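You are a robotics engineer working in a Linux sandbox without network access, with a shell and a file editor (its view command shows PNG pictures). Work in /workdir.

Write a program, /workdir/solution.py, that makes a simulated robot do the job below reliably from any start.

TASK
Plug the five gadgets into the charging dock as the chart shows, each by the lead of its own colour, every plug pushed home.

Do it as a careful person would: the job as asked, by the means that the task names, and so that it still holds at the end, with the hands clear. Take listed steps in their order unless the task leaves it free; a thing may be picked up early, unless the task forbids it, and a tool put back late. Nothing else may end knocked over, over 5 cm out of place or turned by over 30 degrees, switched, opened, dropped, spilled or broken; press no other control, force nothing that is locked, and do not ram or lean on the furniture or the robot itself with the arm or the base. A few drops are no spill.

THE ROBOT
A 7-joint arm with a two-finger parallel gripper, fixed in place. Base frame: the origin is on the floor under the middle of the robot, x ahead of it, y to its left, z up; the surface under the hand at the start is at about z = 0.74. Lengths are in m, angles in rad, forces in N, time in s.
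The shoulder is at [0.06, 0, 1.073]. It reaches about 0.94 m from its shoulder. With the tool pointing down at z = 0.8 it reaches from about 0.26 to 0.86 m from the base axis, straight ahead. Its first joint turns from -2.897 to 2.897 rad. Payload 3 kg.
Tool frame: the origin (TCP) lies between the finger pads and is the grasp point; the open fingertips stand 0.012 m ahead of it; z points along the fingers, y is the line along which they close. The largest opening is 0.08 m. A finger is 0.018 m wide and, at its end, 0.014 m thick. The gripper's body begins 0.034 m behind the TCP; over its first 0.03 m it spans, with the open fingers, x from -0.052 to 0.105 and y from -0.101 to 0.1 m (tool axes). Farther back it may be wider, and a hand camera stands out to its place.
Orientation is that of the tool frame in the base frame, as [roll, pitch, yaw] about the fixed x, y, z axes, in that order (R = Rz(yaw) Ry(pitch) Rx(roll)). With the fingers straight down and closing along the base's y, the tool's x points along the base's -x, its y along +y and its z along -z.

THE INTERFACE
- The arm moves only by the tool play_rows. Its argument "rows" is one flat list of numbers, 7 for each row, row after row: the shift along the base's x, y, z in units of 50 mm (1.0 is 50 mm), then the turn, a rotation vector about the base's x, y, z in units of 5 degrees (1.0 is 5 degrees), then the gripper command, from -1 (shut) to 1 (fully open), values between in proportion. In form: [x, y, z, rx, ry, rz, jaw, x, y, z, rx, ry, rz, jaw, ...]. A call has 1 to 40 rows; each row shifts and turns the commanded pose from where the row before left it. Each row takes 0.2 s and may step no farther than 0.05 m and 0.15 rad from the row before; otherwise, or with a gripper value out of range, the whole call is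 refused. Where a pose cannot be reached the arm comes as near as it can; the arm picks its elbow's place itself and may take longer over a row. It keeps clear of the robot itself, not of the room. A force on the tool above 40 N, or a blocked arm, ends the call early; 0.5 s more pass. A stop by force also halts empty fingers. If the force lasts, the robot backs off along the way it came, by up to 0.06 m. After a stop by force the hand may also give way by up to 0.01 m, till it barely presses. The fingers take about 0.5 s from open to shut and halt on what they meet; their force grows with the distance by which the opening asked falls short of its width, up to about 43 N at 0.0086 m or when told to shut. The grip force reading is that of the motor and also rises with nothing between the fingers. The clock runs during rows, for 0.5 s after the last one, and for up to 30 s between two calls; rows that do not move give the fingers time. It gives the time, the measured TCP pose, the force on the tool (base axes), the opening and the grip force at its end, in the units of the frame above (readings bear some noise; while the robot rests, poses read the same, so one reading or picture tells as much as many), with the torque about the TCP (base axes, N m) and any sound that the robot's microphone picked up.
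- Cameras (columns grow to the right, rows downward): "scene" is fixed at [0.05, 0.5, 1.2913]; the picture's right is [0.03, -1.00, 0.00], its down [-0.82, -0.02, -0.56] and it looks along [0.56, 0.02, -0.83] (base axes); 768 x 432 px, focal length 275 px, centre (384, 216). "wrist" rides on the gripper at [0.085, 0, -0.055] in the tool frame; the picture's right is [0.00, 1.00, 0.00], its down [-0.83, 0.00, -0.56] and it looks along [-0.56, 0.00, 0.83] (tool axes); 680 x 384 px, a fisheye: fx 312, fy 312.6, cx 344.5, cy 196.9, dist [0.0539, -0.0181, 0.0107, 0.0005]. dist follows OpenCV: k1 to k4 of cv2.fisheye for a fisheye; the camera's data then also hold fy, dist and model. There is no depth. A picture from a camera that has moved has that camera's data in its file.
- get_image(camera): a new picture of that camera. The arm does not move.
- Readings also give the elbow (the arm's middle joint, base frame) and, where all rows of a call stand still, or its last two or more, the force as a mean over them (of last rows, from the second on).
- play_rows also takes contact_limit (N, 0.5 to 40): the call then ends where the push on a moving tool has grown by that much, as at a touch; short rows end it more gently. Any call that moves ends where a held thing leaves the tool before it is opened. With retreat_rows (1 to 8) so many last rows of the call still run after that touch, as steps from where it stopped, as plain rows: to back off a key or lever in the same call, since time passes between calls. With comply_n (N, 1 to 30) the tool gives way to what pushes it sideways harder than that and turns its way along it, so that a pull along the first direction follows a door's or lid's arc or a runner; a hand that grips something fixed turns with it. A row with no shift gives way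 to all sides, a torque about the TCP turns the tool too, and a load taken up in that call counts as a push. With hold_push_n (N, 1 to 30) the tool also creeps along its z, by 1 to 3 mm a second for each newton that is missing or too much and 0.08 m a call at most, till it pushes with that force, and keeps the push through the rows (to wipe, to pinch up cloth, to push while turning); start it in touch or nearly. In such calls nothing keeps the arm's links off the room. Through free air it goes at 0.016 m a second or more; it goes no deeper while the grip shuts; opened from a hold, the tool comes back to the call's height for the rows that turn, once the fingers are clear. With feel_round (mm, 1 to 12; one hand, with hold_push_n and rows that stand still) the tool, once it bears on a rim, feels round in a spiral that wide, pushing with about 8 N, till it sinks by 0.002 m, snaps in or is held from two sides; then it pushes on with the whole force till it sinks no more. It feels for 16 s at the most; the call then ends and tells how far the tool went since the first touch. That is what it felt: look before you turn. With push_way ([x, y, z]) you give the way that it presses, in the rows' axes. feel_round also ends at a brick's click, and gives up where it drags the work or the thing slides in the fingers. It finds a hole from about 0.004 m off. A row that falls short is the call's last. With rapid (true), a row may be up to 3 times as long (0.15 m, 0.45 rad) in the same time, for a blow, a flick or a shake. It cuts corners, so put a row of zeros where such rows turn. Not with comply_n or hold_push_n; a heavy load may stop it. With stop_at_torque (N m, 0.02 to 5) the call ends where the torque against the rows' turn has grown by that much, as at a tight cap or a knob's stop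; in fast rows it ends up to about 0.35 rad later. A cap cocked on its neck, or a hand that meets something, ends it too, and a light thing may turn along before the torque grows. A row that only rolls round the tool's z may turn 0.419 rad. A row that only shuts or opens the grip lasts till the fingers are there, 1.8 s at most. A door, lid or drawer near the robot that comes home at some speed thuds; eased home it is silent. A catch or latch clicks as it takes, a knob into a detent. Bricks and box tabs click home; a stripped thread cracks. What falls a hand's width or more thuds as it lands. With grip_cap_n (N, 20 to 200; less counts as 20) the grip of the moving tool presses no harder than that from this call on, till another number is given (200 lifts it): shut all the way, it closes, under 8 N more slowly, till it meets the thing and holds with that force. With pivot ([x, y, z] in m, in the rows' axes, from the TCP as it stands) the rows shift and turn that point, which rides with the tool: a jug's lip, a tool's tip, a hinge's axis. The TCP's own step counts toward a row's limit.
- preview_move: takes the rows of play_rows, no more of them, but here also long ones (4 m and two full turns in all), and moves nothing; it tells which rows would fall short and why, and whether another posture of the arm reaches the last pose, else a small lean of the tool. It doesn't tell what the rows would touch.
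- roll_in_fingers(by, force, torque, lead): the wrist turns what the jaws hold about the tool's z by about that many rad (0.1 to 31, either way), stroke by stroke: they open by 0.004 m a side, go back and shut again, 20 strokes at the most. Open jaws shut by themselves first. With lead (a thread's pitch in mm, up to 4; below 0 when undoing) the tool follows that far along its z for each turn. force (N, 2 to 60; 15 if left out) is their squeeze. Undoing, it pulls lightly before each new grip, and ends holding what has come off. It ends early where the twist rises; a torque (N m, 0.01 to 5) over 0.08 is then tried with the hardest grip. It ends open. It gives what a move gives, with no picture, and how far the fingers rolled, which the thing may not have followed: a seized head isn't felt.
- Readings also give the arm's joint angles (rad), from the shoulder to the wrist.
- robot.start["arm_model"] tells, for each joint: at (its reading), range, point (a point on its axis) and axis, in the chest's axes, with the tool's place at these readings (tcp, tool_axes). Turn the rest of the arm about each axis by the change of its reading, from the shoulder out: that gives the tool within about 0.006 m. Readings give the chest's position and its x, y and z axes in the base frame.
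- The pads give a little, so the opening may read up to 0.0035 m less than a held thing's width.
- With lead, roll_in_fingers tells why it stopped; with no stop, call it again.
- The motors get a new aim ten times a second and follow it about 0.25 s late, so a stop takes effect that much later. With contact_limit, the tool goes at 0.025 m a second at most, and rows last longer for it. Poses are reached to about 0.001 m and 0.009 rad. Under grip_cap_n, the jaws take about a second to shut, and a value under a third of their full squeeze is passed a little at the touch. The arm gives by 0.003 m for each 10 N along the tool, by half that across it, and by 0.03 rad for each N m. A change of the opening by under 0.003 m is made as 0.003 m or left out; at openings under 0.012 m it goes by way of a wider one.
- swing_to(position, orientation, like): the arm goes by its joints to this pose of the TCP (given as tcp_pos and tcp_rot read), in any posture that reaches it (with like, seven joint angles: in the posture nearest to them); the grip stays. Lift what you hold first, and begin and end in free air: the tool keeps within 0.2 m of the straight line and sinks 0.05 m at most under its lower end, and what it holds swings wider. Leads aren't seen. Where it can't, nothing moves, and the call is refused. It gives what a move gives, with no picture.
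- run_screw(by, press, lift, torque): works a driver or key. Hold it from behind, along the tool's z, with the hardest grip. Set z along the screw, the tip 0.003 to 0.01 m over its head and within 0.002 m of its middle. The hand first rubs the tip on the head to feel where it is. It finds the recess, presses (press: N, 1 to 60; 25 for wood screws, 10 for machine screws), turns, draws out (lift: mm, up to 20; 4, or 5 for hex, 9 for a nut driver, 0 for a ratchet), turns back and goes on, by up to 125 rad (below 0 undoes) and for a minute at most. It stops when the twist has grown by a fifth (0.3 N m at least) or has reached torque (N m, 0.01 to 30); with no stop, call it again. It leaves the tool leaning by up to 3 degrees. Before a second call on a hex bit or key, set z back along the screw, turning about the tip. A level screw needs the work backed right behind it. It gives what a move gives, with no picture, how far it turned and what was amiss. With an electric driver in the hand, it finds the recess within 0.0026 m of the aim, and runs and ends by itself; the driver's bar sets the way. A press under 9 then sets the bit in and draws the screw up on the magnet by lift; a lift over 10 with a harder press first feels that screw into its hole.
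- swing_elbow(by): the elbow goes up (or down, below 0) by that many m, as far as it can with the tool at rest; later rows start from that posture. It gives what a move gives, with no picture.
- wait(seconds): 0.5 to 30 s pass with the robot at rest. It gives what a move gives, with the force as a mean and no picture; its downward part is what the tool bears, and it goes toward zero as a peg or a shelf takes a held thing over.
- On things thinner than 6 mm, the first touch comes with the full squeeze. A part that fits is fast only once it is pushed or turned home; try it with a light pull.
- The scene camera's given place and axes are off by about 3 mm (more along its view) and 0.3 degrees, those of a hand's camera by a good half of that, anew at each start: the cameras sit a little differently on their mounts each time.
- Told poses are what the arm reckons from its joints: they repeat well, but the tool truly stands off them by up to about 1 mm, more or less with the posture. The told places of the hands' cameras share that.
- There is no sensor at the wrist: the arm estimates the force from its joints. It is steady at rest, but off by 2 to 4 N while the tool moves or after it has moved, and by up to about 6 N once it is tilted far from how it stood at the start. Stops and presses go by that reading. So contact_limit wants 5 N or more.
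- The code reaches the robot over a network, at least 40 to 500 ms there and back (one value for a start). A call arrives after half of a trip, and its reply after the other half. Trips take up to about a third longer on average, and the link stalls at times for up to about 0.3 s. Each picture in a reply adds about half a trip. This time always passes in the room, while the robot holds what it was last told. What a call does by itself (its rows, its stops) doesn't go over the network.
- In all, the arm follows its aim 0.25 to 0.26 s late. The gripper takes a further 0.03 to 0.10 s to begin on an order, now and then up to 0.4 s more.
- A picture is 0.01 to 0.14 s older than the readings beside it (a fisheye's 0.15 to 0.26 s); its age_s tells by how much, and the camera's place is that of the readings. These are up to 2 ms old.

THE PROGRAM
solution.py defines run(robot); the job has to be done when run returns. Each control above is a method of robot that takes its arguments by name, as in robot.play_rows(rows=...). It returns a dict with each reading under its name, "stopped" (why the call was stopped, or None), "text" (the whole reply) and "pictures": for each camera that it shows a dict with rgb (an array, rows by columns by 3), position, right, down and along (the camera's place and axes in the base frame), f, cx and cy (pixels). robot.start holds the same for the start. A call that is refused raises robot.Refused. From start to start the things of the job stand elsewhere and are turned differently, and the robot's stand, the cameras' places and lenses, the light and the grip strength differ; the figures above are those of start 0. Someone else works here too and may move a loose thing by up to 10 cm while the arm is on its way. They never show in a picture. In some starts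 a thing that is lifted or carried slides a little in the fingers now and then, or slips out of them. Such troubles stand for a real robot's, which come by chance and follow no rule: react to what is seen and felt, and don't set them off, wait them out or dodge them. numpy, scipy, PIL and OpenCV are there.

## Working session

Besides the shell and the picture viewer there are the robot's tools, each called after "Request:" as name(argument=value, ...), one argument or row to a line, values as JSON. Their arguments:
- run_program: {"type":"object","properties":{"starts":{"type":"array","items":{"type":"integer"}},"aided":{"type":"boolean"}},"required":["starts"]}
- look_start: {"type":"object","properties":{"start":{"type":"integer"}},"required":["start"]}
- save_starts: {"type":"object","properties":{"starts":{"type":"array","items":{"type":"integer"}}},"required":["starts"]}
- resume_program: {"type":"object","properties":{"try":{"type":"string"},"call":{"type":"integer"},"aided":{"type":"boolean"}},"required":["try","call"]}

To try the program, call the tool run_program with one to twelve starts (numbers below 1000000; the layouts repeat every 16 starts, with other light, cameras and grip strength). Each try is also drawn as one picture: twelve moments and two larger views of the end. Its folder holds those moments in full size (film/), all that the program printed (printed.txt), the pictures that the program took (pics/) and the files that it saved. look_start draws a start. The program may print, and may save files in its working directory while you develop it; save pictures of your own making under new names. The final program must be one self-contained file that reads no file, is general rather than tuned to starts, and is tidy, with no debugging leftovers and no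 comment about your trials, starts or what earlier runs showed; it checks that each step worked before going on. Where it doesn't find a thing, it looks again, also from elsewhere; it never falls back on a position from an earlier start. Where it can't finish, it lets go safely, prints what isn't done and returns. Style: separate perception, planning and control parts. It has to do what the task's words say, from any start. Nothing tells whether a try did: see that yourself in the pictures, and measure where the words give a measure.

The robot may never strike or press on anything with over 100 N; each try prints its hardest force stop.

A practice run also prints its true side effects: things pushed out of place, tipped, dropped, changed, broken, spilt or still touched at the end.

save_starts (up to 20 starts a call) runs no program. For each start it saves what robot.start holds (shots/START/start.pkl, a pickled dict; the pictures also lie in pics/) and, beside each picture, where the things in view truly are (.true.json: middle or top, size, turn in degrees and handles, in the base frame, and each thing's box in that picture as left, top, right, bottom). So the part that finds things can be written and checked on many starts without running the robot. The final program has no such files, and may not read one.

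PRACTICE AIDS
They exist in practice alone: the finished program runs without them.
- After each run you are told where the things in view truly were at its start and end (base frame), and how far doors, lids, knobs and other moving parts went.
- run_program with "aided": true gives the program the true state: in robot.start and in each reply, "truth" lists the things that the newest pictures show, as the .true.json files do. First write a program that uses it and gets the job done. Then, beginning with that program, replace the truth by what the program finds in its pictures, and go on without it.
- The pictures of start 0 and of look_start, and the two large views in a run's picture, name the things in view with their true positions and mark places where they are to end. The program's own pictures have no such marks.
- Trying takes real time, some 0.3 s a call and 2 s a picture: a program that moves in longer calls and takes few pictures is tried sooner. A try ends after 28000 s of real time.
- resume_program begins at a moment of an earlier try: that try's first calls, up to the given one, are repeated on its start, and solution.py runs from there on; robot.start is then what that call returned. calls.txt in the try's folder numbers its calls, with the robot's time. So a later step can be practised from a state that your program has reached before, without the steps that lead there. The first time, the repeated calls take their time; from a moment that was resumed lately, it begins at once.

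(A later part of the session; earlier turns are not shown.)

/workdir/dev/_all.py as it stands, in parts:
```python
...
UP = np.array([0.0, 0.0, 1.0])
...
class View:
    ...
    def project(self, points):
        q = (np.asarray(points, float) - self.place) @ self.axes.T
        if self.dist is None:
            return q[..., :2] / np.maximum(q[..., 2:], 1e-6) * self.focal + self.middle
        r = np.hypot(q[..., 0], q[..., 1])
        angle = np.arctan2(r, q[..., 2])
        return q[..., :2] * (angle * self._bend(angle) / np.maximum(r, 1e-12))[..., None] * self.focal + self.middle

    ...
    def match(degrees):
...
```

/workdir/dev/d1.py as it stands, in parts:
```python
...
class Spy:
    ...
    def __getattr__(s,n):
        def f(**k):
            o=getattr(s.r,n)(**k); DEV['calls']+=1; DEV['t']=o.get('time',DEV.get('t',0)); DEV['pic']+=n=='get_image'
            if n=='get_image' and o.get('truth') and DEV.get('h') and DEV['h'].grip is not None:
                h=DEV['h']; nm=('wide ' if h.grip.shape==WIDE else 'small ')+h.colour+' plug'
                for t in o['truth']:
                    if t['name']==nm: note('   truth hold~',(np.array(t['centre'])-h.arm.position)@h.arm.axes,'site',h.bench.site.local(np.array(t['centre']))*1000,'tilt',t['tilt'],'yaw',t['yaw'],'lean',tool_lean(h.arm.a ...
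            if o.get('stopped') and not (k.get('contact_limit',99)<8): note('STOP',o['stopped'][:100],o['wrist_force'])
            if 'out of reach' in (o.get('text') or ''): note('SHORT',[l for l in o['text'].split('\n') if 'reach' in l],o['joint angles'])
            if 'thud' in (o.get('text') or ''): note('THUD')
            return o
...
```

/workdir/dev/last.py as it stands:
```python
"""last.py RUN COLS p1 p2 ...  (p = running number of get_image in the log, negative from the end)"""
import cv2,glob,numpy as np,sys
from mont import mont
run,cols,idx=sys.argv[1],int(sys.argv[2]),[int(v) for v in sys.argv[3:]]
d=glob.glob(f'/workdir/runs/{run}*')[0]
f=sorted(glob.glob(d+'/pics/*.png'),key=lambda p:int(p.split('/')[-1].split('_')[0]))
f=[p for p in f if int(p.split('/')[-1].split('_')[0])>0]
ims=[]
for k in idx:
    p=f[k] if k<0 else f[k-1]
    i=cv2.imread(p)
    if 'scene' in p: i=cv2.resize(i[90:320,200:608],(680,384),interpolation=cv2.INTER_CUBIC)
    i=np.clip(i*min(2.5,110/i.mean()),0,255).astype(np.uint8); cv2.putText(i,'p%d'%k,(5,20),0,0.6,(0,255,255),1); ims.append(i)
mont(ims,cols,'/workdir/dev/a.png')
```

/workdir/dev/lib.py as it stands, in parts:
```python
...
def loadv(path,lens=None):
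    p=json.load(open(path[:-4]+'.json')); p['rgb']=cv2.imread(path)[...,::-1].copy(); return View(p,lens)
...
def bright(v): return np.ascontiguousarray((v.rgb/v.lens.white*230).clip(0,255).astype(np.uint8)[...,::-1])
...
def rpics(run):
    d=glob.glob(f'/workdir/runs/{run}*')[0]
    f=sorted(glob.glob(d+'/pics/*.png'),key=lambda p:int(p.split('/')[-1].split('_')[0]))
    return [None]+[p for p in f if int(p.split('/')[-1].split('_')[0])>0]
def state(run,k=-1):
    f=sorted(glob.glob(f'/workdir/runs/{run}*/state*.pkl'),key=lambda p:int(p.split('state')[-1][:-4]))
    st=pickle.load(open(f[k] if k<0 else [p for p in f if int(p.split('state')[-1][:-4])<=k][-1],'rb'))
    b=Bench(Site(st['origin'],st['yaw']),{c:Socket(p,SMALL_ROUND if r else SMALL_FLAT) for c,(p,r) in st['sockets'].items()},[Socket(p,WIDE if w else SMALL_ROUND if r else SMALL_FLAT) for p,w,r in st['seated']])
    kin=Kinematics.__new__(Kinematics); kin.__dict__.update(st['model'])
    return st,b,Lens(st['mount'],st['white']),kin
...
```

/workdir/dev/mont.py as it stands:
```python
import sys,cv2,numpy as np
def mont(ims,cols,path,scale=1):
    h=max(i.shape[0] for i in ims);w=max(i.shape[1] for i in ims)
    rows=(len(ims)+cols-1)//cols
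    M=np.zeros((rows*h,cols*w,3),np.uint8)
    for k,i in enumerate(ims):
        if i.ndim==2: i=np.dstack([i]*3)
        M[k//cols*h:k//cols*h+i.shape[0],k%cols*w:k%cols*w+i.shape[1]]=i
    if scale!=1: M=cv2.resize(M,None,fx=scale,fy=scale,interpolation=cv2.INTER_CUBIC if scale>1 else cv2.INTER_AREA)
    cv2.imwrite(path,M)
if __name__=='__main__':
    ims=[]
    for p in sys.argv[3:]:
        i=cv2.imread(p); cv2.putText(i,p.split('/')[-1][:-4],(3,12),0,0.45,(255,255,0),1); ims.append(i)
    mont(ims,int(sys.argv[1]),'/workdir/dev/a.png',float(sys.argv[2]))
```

```bash
cd /workdir; f(){ dev/sl $1 $2 $3 125 | grep -v -e stroked -e along -e expected -e hanging -e laid | sed 's/truth hold~/T/; s/ False.*//' | awk '/ tap /{t=t" "$6$7"/"$8; next} / push /{t=t" P"$4"/"$5; next} {if(t)print "   ",t; t=""; print}' ; echo; }; f 044_start19 238 313; f 044_start29 310 365;  f 044_start29 575 630; f 044_start19 835 876; f 044_start31 700 766
```

```text
[238 p37] shut s a=43.4 yaw=-0.2 hold[-6.2 0. 9. ] tip[12.9 -0.1 29.2] 10.9mm 38.70
[240 p38] T [-5.5 -1.4 15.5] site [6.8 -112.2 4.1] tilt 90 yaw 165.00 lean 31.91
[240 p38] grip s a=43.4 yaw=-0.2 hold[-8.4 -0.4 6.7] tip[10.7 -0.5 26.9]
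[242 p38] touch -1.3mm
[260 p39] T [-9.3 -1. 12. ] site [-20.1 -91.1 20.1] tilt 63 yaw -135.00 lean 23.66
[260 p39] pivoted s a=29.8 yaw=-0.2 hold[-10.9 -0.1 3.9] tip[2.9 -0.2 28. ] 11.2mm [-0.1 -0.4 -1.1]
[263 p40] T [-9.5 -1.4 13.2] site [1.6 82.2 168.1] tilt 10 yaw -135.00 lean -29.79
[263 p40] hover 0.2mm 0.92 [0.8 0.7 0.1 1.7 -0.5 0.3 0.5]
[265 p40] touch 0.4mm 1.50
[265 p40] grip s a=29.6 yaw=-0.2 hold[-11. -0.1 3.9] tip[2.7 -0.2 28. ] hole [0.1 -0.1 0.3]
     [0.4-0.6]/0.9mm [-0.20.5]/1.0mm [0.-1.1]/0.0mm [0.0.7]/0.2mm [0.11.9]/0.6mm ][-0.6/-0.8] [0.7-2.4]/0.4mm [0.60.2]/0.5mm [-0.8-1.5]/0.8mm ][-0.6/0.7] [0.41.9]/0.6mm [-0.1-1.8]/1.5mm P1.5mm/10.70 P2.6mm/14.60 P2.9mm/19.20 P3.5mm/23.10 P4.5mm/25.30 P5.1mm/26.00 P6.1mm/27.00 P6.6mm/28.10 P7.9mm/29.00 P9.7mm/28.60 P10.8mm/29.00 P11.6mm/30.00
[312 p40] SETBACK the plug would not go home
[313 p41] T [-15.9 -0.8 7.2] site [0.9 85.7 124.1] tilt 17 yaw -135.00 lean -31.51

[317 p46] T [-2. 1.3 21. ] site [-236.9 -151.3 26. ] tilt 53 yaw 135.00 lean 23.78
[317 p46] pivoted W a=22.5 yaw=0.2 hold[-6.8 0.3 10.4] tip[6.1 0.5 41.6] 15.0mm [-0.4 -0.8 -2.1]
[325 p47] T [-1.3 0.5 20. ] site [0.5 -1.1 97. ] tilt 7 yaw 45.00 lean -22.17
[325 p47] hover -0.4mm 0.96 [0.6 0.3 0.1 2.5 0.1 -0.1 -0.1]
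[327 p47] touch -0.3mm 0.0mm
[327 p47] grip W a=23.3 yaw=0.2 hold[-6.3 0.3 10.4] tip[7. 0.5 41.4] hole [0. 0.6 -0.1]
     [0.5-0./] [-0.2-0.1]/0.6mm [-0.21./] [-0.2-1.1]/1.0mm [0.40.8]/1.6mm [0.7-1.1]/1.7mm [-0.60.4]/2.4mm P2.4mm/9.60 P3.1mm/13.50 P3.6mm/19.50 P4.2mm/24.10 P4.6mm/28.30 P5.8mm/28.90 P6.7mm/28.80 P8.2mm/29.10
[357 p47] JAM 8.2mm 29.10 [2.4 -0.1]
[358 p48] T [-1. 1. 12.4] site [-0.9 -2.5 55. ] tilt 29 yaw 45.00 lean -25.32
     P10.6mm/4.80 P11.6mm/11.20 P12.4mm/15.90 P13.4mm/20.30 P15.0mm/22.80 P18.7mm/19.90
[364 p48] SETBACK the plug would not go home
[365 p49] T [-0.8 0.4 9.2] site [0.5 0.3 48. ] tilt 56 yaw 45.00 lean -19.42

[580 p85] T [-1.1 0.1 19.2] site [217.1 -164.9 25. ] tilt 55 yaw -30.00 lean 24.29
[580 p85] pivoted W a=31.6 yaw=-0.4 hold[-6.8 0.4 10. ] tip[10.8 0.1 38.7] 15.0mm [60.3 21.9 -41.8]
[587 p86] T [-0.4 0.1 18.9] site [33. -1.1 96. ] tilt 1 yaw 45.00 lean -31.91
[587 p86] hover -0.2mm 0.79 [0.8 0.4 0. 2.2 2.2 -0. -2.2]
[589 p86] touch 3.2mm 1.90
[592 p86] touch 3.0mm 1.30
[595 p86] touch 2.8mm 2.70
[596 p86] grip W a=28.9 yaw=-0.4 hold[-7.2 0.4 11. ] tip[9.1 0.1 40.5] hole [-0.1 -1.8 2. ]
     [-0.5-0.4]/0.9mm [0.5-0.1]/1.3mm [-0.50.3]/1.6mm ][0.5/0.9] [-0.3-0.8]/2.2mm [-0.1.6]/2.2mm [1.7-1.3]/2.2mm [-0.4-1.4]/2.7mm P2.7mm/8.60 P3.6mm/15.70 P4.8mm/21.50 P11.0mm/16.60 P11.8mm/21.90 P12.9mm/25.00 P13.1mm/29.10
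[628 p86] home 13.1mm 29.10

[843 p123] T [-10.1 -1.6 11.8] site [100.9 -131.2 18.1] tilt 74 yaw -135.00 lean 33.81
[843 p123] pivoted s a=21.9 yaw=-0.0 hold[-9.3 -0.2 1.8] tip[1.1 -0.3 27.6] 10.9mm [0.2 0.2 0.3]
[846 p124] T [-10.3 -1.6 12. ] site [79.4 83.7 165.1] tilt 19 yaw -135.00 lean -21.77
[846 p124] hover 0.1mm 0.96 [0.7 0.7 0.1 1.6 -0.2 0.5 0.2]
[848 p124] touch 0.6mm -1.00
[848 p124] grip s a=21.5 yaw=-0.0 hold[-9.4 -0.2 1.9] tip[0.7 -0.3 27.7] hole [0.1 0.3 0.5]
     [-0.3-0.3]/0.2mm [-0.10.5]/0.2mm [-0.1-1.6]/0.6mm [-0.21./] [0.50./] [0.12.1]/0.1mm [0.3-1.5]/1.1mm P1.1mm/9.10 P1.3mm/13.30 P3.9mm/16.20 P4.8mm/19.70 P5.7mm/22.40 P8.0mm/22.50 P8.8mm/25.30 P8.8mm/28.20 P8.8mm/29.30
[874 p124] home 8.8mm 29.30

[707 p118] T [0.2 -0. 19. ] site [157.3 -106. 26. ] tilt 53 yaw -75.00 lean 24.01
[707 p118] pivoted W a=27.8 yaw=-0.1 hold[-6.6 -1. 9.3] tip[9.1 -1. 39.2] 15.2mm [-0.1 -0.4 -1.1]
[714 p119] T [-0.3 0.8 17.4] site [31.6 -2.6 97. ] tilt 5 yaw 0.0mm lean -27.67
[714 p119] hover -0.5mm 0.95 [-0.4 0.4 0.4 2.3 0.8 -0.1 -1. ]
[716 p119] touch -0.5mm -0.60
[716 p119] grip W a=28.6 yaw=-0.1 hold[-6.1 -1. 9.4] tip[10.1 -1. 39. ] hole [-0.4 0.4 -0.4]
     [-0.50.3]/0.2mm [0.6-0.1]/0.6mm [-0.5-0.7]/0.8mm ][0.5/0.3] [0.21.4]/0.5mm [0.3-0.8]/1.1mm [-0.60.8]/0.7mm [0.-1.4]/1.0mm [-0.20.1]/1.0mm [0.21.9]/1.1mm ][-0.5/-1.9] [-0.41.7]/1.4mm [1.-1.5]/2.0mm ][0.1/1. [0.7-2.1]/2.1mm [0.80.9]/2.2mm
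[765 p119] SETBACK the plug did not find the hole
[766 p120] T [1. -0.1 15.5] site [33.6 -3.6 56. ] tilt 21 yaw 0.0mm lean -28.71
```

```bash
cd /workdir/dev; cat > st3.py <<'E'
import re,glob,sys
for d in sorted(glob.glob('/workdir/runs/%s*'%sys.argv[1])):
    L=open(d+'/log.txt').read().split('\n'); out=[]
    for i,l in enumerate(L):
        m=re.match(r'\[(\d+) .*\] over (s|sE|r) \[(.*?)\] hd(\S+) p(\S+)',l)
        if not m: continue
        for j in range(i+1,min(i+8,len(L))):
            if 'next' in L[j]: break
            t=re.search(r'site \[(.*?)\] tilt (\d+) .*lean (\S+)',L[j])
            if t:
                sh=[x for x in L[i:j] if ' shut ' in x]
                if not sh: break
                a=[float(x) for x in m[3].split()]; b=[float(x) for x in t[1].split()]
                ln=float(t[3].replace('mm',''))*(0.001 if 'mm' in t[3] else 1)
                out.append((round(ln),m[2],int(m[5]),int(t[2])-90,re.findall(r'([\d.]+)mm',sh[-1])[-1],round(a[2]),round(b[2]),round(b[1]-a[1]),d[-2:],m[1])); break
    for o in out: print(*o)
E
python3 st3.py 044 | sort -n -k1,1 -k3,3 | awk '$1>20' | column -c 170; python3 last.py 044_start26 2 84 85 86 88
```

```text
bash: column: command not found
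```

View /workdir/dev/a.png

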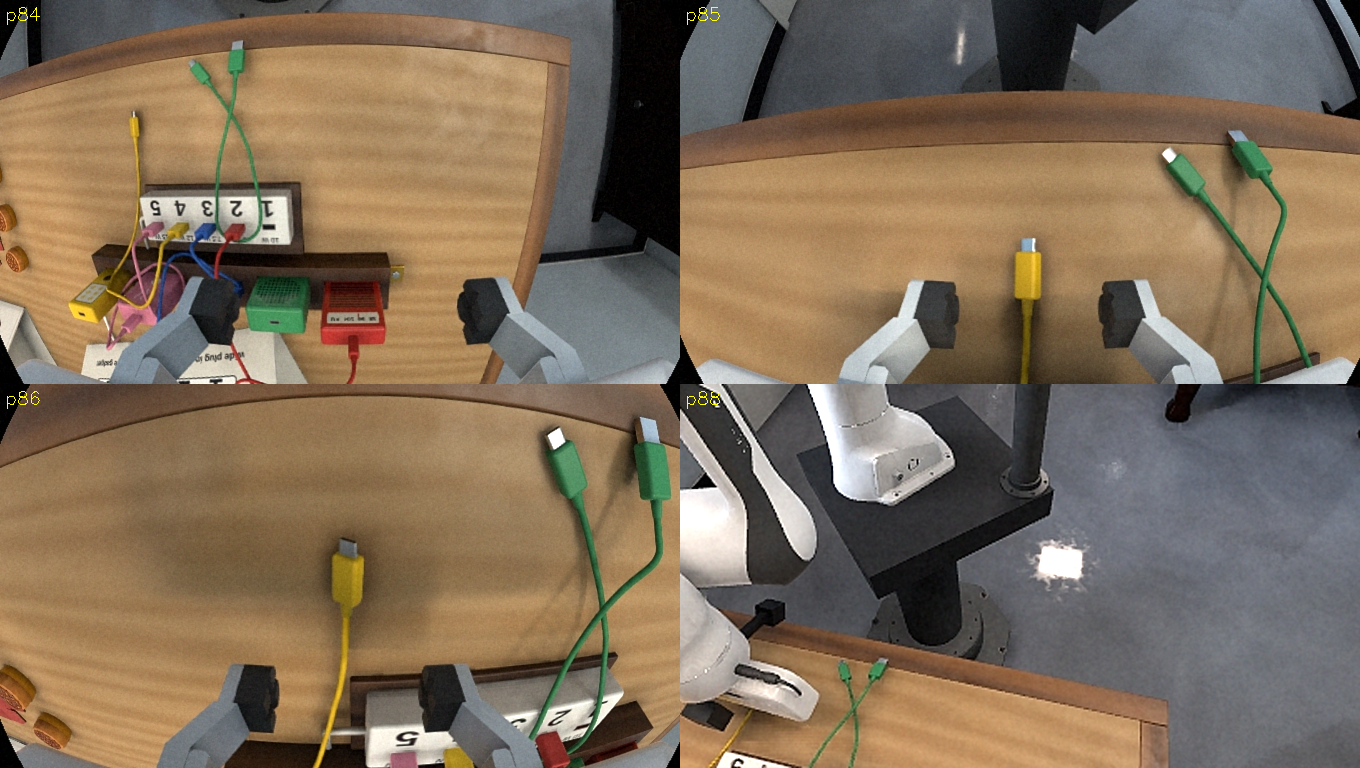

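```bash
cd /workdir/dev; echo "lean kind p_est p_true open z0 z1 dn run call"; python3 st3.py 044 | sort -n -k1,1 -k3,3 | awk '$1>20 || ($3<-8)' | paste - - - ; grep -h -e hover -e "pivoted W" ../runs/044*/log.txt | wc -l; cat > st4.py <<'E'
import re,glob,sys
for d in sorted(glob.glob('/workdir/runs/%s*'%sys.argv[1])):
    L=open(d+'/log.txt').read().split('\n'); o=[]
    for i,l in enumerate(L):
        if ' hover ' in l and 'truth' in L[i-1]:
            k=[x for x in L[:i] if ' pivoted ' in x or ' pulled ' in x][-1]
            kind=re.search(r'pivoted (\w+) a=(\d+)',k); j=L.index(k)
            t0=re.search(r'tilt (\d+) .*lean ([\d.]+)',L[j-2]) if kind else None
            n=0
            for x in L[i:]:
                n+=' tap ' in x
                if 'home' in x or 'SETBACK' in x: break
            if kind and t0: o.append('%s%s/%d m%s t%s n%d%s'%(kind[1],kind[2],int(t0[1])-float(t0[2]),re.search(r'hover (\S+)mm',l)[1],re.search(r'tilt (\d+)',L[i-1])[1],n,'' if 'home' in x else '!'))
    print(d[-2:],' | '.join(o))
E
python3 st4.py 044
```

```text
lean kind p_est p_true open z0 z1 dn run call
0 s -18 -18 11.5 8 9 0 26 597	0 s -18 -20 11.5 7 8 1 31 91	0 sE -17 -8 7.3 10 8 0 23 204
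0 r -16 -14 8.7 8 7 0 26 460	0 s -16 -16 11.5 7 7 1 19 90	0 r -15 -13 8.7 8 7 0 19 951
0 r -15 -15 9.0 8 8 -2 29 94	0 r -14 -21 12.1 10 10 -2 23 487	0 s -14 -21 7.0 9 12 1 18 380
0 r -11 -15 8.6 10 9 0 18 91	12 sE -14 -11 7.1 9 9 1 31 412	12 s -10 -24 11.7 6 9 -1 31 949
25 s -21 -23 11.5 8 9 1 19 534	25 sE -21 -16 7.1 11 10 0 26 328	25 s -20 -21 13.3 8 10 2 31 1040
25 sE -20 -17 7.3 10 10 -1 23 342	25 sE -5 0 13.3 7 7 1 26 714	25 sE -2 0 7.4 6 7 1 26 1083
25 sE -1 0 12.6 6 7 1 26 969	32 sE -21 -14 7.0 11 9 0 23 665	32 s -20 -12 11.7 8 7 1 23 90
32 s -20 -16 11.5 8 7 0 31 1069	32 sE -18 -19 7.0 10 10 0 29 235	32 sE -18 -8 7.1 10 8 1 31 439
32 sE -17 -13 7.0 9 9 0 18 407	32 sE -17 -13 7.3 10 9 0 23 231	32 sE -16 -12 7.1 9 9 0 26 207
32 s -15 0 10.9 7 4 5 19 234	39 s -17 -28 13.3 7 11 1 19 788	39 s -15 -3 10.9 7 5 4 19 688
39 s -15 -6 11.5 7 5 0 29 477	39 r -14 -11 8.7 8 7 0 31 986	39 s -13 -9 11.5 7 6 1 31 118
39 sE 6 3 0.0 7 5 21 18 519	46 s -20 -5 10.9 8 5 7 19 817	46 r -7 2 8.5 6 5 4 19 978
46 r -6 0 8.3 9 5 3 29 121	46 s -4 -7 11.5 5 6 1 26 888	46 r -2 1 8.6 8 5 2 18 118
46 s -2 -6 11.4 4 5 2 19 1150	46 s -2 4 11.5 4 5 5 19 117	46 r -1 3 8.8 5 6 3 23 516
46 r 0 0 8.7 5 5 -2 26 487	46 s 0 0 11.3 4 4 0 18 542	46 s 0 0 11.3 4 4 1 18 765
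46 s 0 0 11.7 4 4 0 23 834	46 s 0 0 13.1 4 7 1 26 1054	46 s 0 0 13.2 4 6 2 19 1033
46 s 0 0 13.2 6 7 3 19 420	46 s 0 4 11.5 4 5 0 26 859	46 s 0 5 11.5 4 5 1 29 832
46 sE 0 0 13.3 6 7 1 19 1063	46 sE 0 0 13.3 6 7 2 19 1092	
112
18 W23/23 m-0.0 t1 n1 | r19/26 m-0.0 t7 n1 | W25/27 m-0.6 t9 n16! | W23/24 m-0.5 t5 n1 | sE27/30 m-0.2 t3 n1 | W22/21 m0.0 t1 n1 | s22/23 m-0.0 t1 n1 | W27/31 m-0.1 t4 n1 | s21/28 m-0.6 t9 n1
19 W24/25 m-0.1 t2 n1 | s34/36 m-0.0 t2 n1 | W28/27 m-0.1 t1 n3 | s29/39 m0.2 t10 n12 | W25/25 m-0.0 t0 n1 | s22/21 m-0.2 t0 n8 | W26/28 m0.0 t2 n1 | s21/40 m0.1 t19 n7 | W28/27 m0.0 t0 n2 | r30/36 m-0.1 t6 n1 | s22/20 m-0.1 t2 n6
23 W26/26 m-0.2 t0 n1 | s31/35 m-0.2 t4 n2 | W25/24 m0.2 t2 n1 | sE31/34 m-0.5 t3 n1 | W26/26 m-0.3 t0 n1 | sE30/32 m-0.2 t2 n4 | W28/27 m-0.1 t0 n1 | r30/31 m-0.2 t2 n1 | W25/25 m-0.2 t1 n1 | sE29/33 m-0.2 t6 n4 | s26/23 m-0.4 t2 n4 | W28/29 m7.7 t46 n0!
26 W35/41 m0.2 t6 n16! | W28/29 m-0.1 t1 n1 | sE32/34 m-0.3 t5 n1 | W27/26 m-0.4 t1 n6 | sE30/30 m-0.1 t1 n2 | W27/25 m-0.3 t1 n1 | r26/25 m-0.1 t1 n1 | W27/26 m0.1 t0 n1 | W21/14 m-0.0 t7 n1 | s44/45 m-0.0 t1 n1
29 W23/26 m-0.2 t4 n1 | r21/32 m0.1 t11 n1 | W26/25 m-0.2 t1 n1 | sE29/26 m-0.6 t2 n4 | W22/29 m-0.4 t7 n7 | W27/24 m-0.1 t3 n2 | s33/39 m-0.1 t7 n1 | W31/30 m-0.2 t1 n8 | W31/30 m-0.1 t0 n1 | s34/31 m-0.1 t2 n2
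31 W28/31 m-0.1 t3 n1 | s30/38 m0.1 t9 n4 | W24/24 m0.1 t0 n1 | sE27/36 m-0.8 t7 n4 | W23/23 m-0.1 t0 n2 | W27/28 m-0.5 t5 n16! | W21/22 m-0.6 t3 n1 | r28/33 m-0.1 t5 n1 | s28/32 m-0.0 t4 n1
```

```bash
cd /workdir/dev; python3 - <<'E'
from lib import *
f=rpics('044_start23'); st,b,lens,k=state('044_start23',739)
ims=[]
for p in (106,107,108):
    v=loadv(f[p],lens); im=bright(v); c=v.project(b.sockets['blue'].place+0.0*UP).astype(int)
    im=cv2.resize(im[max(c[1]-60,0):max(c[1]-60,0)+150,c[0]-112:c[0]+112],None,fx=3,fy=3,interpolation=cv2.INTER_CUBIC); ims.append(im)
f=rpics('044_start29'); ims.append(cv2.resize(bright(loadv(f[86],lens))[150:300,233:457],None,fx=3,fy=3,interpolation=cv2.INTER_CUBIC))
mont(ims,2,'a.png')
E
```

```text
(no output)
```

View /workdir/dev/a.png

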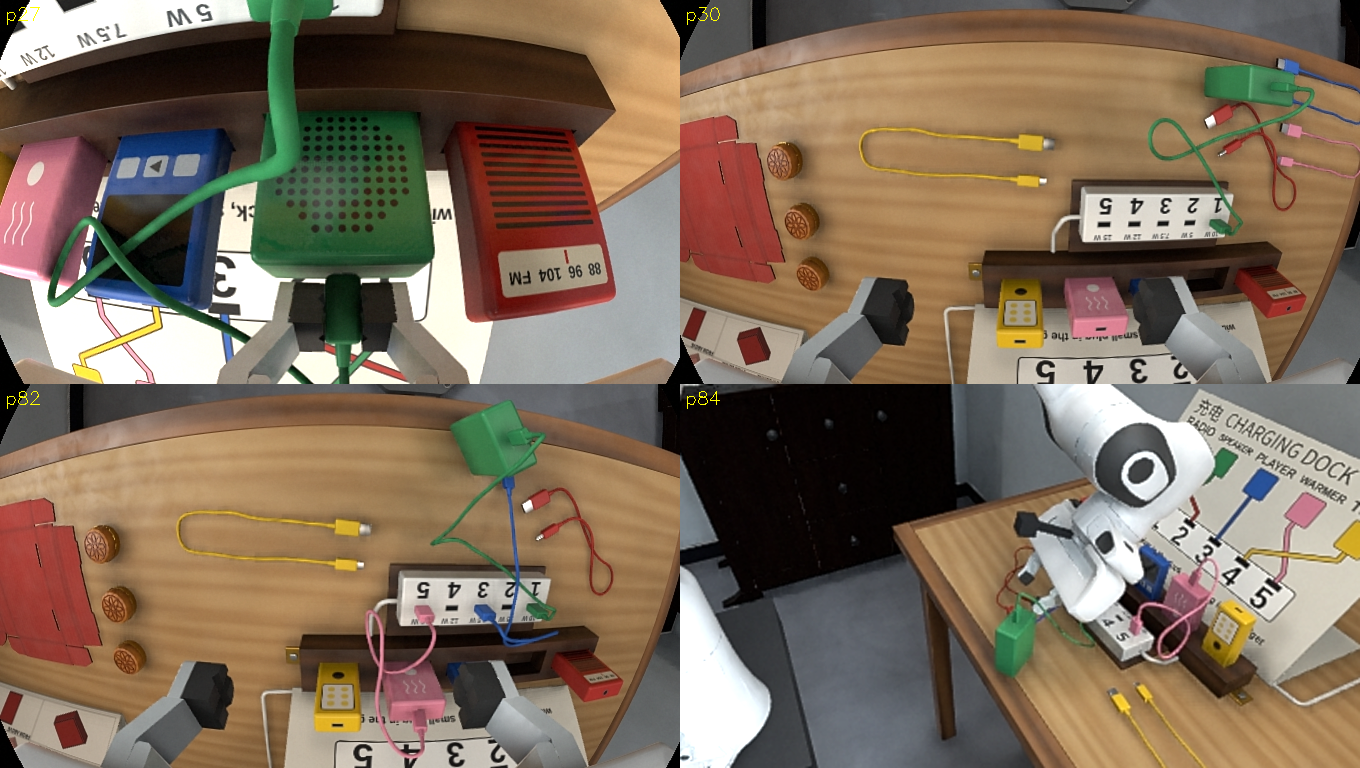

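```bash
cd /workdir; grep -h SHORT runs/044*/log.txt | sed 's/out of reach, approached as far as the arm can: //' | cut -c1-230; dev/sl 044_start26 38 56 | grep -e truth; dev/sl 044_start26 860 900 | grep -e truth;  dev/sl 044_start31 556 560 400; dev/sl 044_start31 165 172 300; dev/sl 044_start19 1245 1266 200 | grep -v "'9999"
```

```text
[1227 t1955 p182] SHORT ['row 6 (row 6: the arm is stretched; short by 0.016 m and 0.087 rad)'] [1.084, 1.15, 0.293, 0.459, -0.01, 1.74, 0.944]
[1261 t2003 p192] SHORT ['row 3 (row 3: the arm is stretched; short by 0.009 m and 0.017 rad)'] [0.977, 1.105, 0.068, 0.503, 0.086, 1.841, 0.452]
[1277 t2034 p197] SHORT ['row 6 (row 6: the arm is stretched; short by 0.016 m and 0.087 rad)'] [1.091, 1.117, 0.237, 0.511, 0.049, 1.716, 0.937]
[46 t87 p10] SHORT ["row 1 (row 1: the arm would meet the robot's body; short by 0.007 m and 0.0 rad)"] [2.292, 0.641, -0.916, 2.566, -0.115, 0.396, 2.068]
[47 t88 p10] SHORT ["row 1 (row 1: the arm would meet the robot's body; short by 0.014 m and 0.017 rad)"] [2.292, 0.641, -0.916, 2.566, -0.115, 0.396, 2.068]
[49 t90 p10] SHORT ["row 1 (row 1: the arm would meet the robot's body; short by 0.008 m and 0.0 rad)"] [2.295, 0.632, -0.922, 2.569, -0.117, 0.394, 2.063]
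[866 t1472 p131] SHORT ["row 13 (row 13: the arm would meet the robot's body; short by 0.001 m and 0.052 rad)"] [2.217, 0.585, -0.726, 2.382, -0.731, 0.234, 2.056]
[896 t1520 p138] SHORT ["row 5 (row 5: the arm would meet the robot's body; short by 0.003 m and 0.0 rad)"] [2.187, 0.62, -0.649, 2.313, -0.469, 0.389, 2.073]
[905 t1530 p138] SHORT ["row 1 (row 1: the arm would meet the robot's body; short by 0.003 m and 0.07 rad)"] [2.201, 0.604, -0.66, 2.318, -0.475, 0.401, 2.08]
[38 p10] truth hold~ [1.8 0. 17. ] site [45.3 -174.2 5. ] tilt 90 yaw -139.00 lean 46.18
[54 p11] truth hold~ [1.3 -0.5 18.5] site [14.9 -146.6 23. ] tilt 65 yaw -30.00 lean 23.89
[865 p131] truth hold~ [-0.1 -0. 14.9] site [-158.3 -145.8 5. ] tilt 94 yaw 9.00 lean 46.30
[867 p132] truth hold~ [-0.5 -0.1 14.5] site [-178.8 -129.6 33. ] tilt 17 yaw -165.00 lean -31.17
[868 p133] truth hold~ [-0.5 -0.1 14.5] site [-178.8 -129.6 33. ] tilt 17 yaw -165.00 lean -31.17
[894 p138] truth hold~ [-1.9 0.3 13.9] site [-190.9 -109. 6. ] tilt 83 yaw 172.00 lean 46.01
[557 p82] next blue s [-26.7 -140.1 4. ] hd-14 p0 m0.08
[558 p82] STOP stopped in row 12: the force on the tool passed its limit at 51 N (the readings are from after the s [0.4, -1.8, -1.2]
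[558 p82] SETBACK the hand did not get over the plug
[165 p28] truth hold~ [-7.5 0. 9.4] site [-79.2 80.7 106. ] tilt 5 yaw 0.0mm lean -32.14
[167 p28] STOP stopped in row 16: the force on the tool changed by as much as was asked; the commanded pose now lie [0.1, 0.5, 0.3]
[1246 p188] seat pink False ['99820004999999999999', '99500027888886310000', '86100000000000000000']
[1261 p192] SHORT ['out of reach, approached as far as the arm can: row 3 (row 3: the arm is stretched; short by 0.009 m and 0.017 rad)'] [0.977, 1.105, 0.068, 0.503, 0.086, 1.841, 0.452]
[1263 p193] next pink None
[1265 p193] STOP stopped in row 10: the force on the tool changed by as much as was asked; the commanded pose now lie [0.4, 0.8, 2.4]
[1265 p193] SETBACK the fingers did not get round the seated plug
```

```bash
cd /workdir/dev; python3 last.py 044_start31 2 27 30 82 84; grep -h "hover" ../runs/044*/log.txt | sed -E 's/.*\[/[/' | awk '{gsub(/[][]/,""); if ($5>1.2||$5<-1.2||$3>0.7||$3<-0.7) print}' | paste - - -
```

```text
 0.7  0.4  0.3  2.2 -1.9  0.2  2.1	 1.   0.4 -0.2  2.3 -1.5 -0.   1.6	 0.7  0.4  0.1  2.3 -1.6  0.   1.6
 0.9  0.4  0.1  2.  -1.9  0.2  2.1	 0.8  0.4  0.   2.2  2.2 -0.  -2.2	 0.3  0.4  0.3  2.2 -2.1  0.1  1.9
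```

View /workdir/dev/a.png

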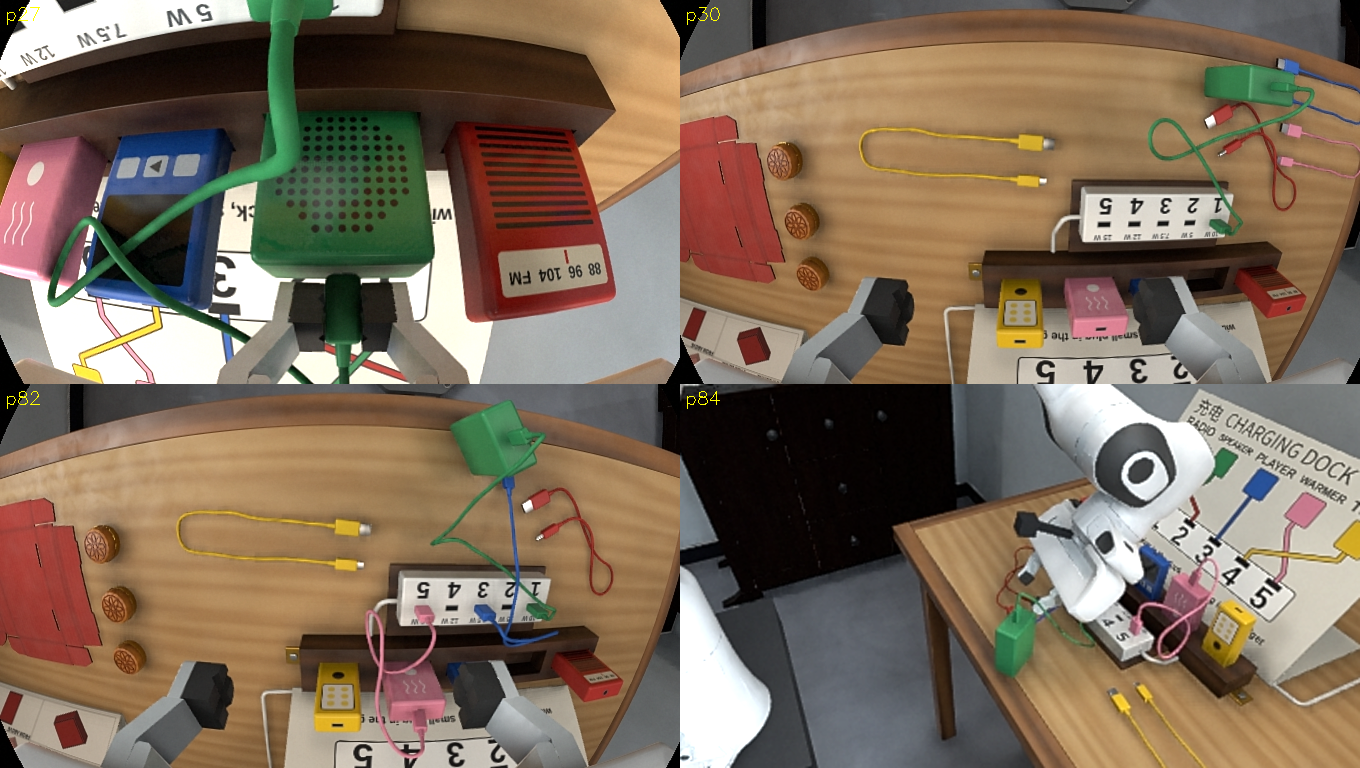

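```bash
cd /workdir; wc -l src/*.py; ls; ls dev | head -100
```

```text
  249 src/a_head.py
  155 src/b_cam.py
   98 src/c_dock.py
   27 src/d_gadgets.py
   29 src/e_chart.py
  169 src/f_plugs.py
   92 src/g_grip.py
   72 src/m_kin.py
   97 src/n_room.py
  274 src/o_plan.py
  103 src/s_arm.py
  401 src/t_skills.py
  210 src/u_job.py
 1976 total
dev
pics
runs
shots
solution.py
src
start0
_all.py
a.png
b.png
base.py
build.py
cal0.npy
col.py
cols.pkl
d1.py
dock16.pkl
e1.py
e10.py
e11.py
e12.py
e13.py
e14.py
e15.py
e16.py
e2.py
e3.py
e4.py
e5.py
e6.py
e7.py
e8.py
e9.py
ed.py
exp.py
geo.py
kin.py
last.py
lg
lib.py
m1.py
m2.py
m3.py
m4.py
m5.py
m6.py
m7.py
m8.py
m9.py
mont.py
ov.py
sc0.png
sc1.png
sc2.png
sc3.png
sl
src_old1
src_old2
st1.py
st2.py
st3.py
st4.py
t1.py
t10.py
t11.py
t12.py
t13.py
t14.py
t15.py
t16.py
t17.py
t18.py
t19.py
t2.py
t20.py
t21.py
t22.py
t23.py
t24.py
t25.py
t26.py
t27.py
t28.py
t29.py
t3.py
t4.py
t5.py
t6.py
t7.py
t8.py
t9.py
v1.py
wr0.png
wr1.png
wr2.png
wr3.png
x1.py
x2.py
x3.py
xh.py
zoom.py
```

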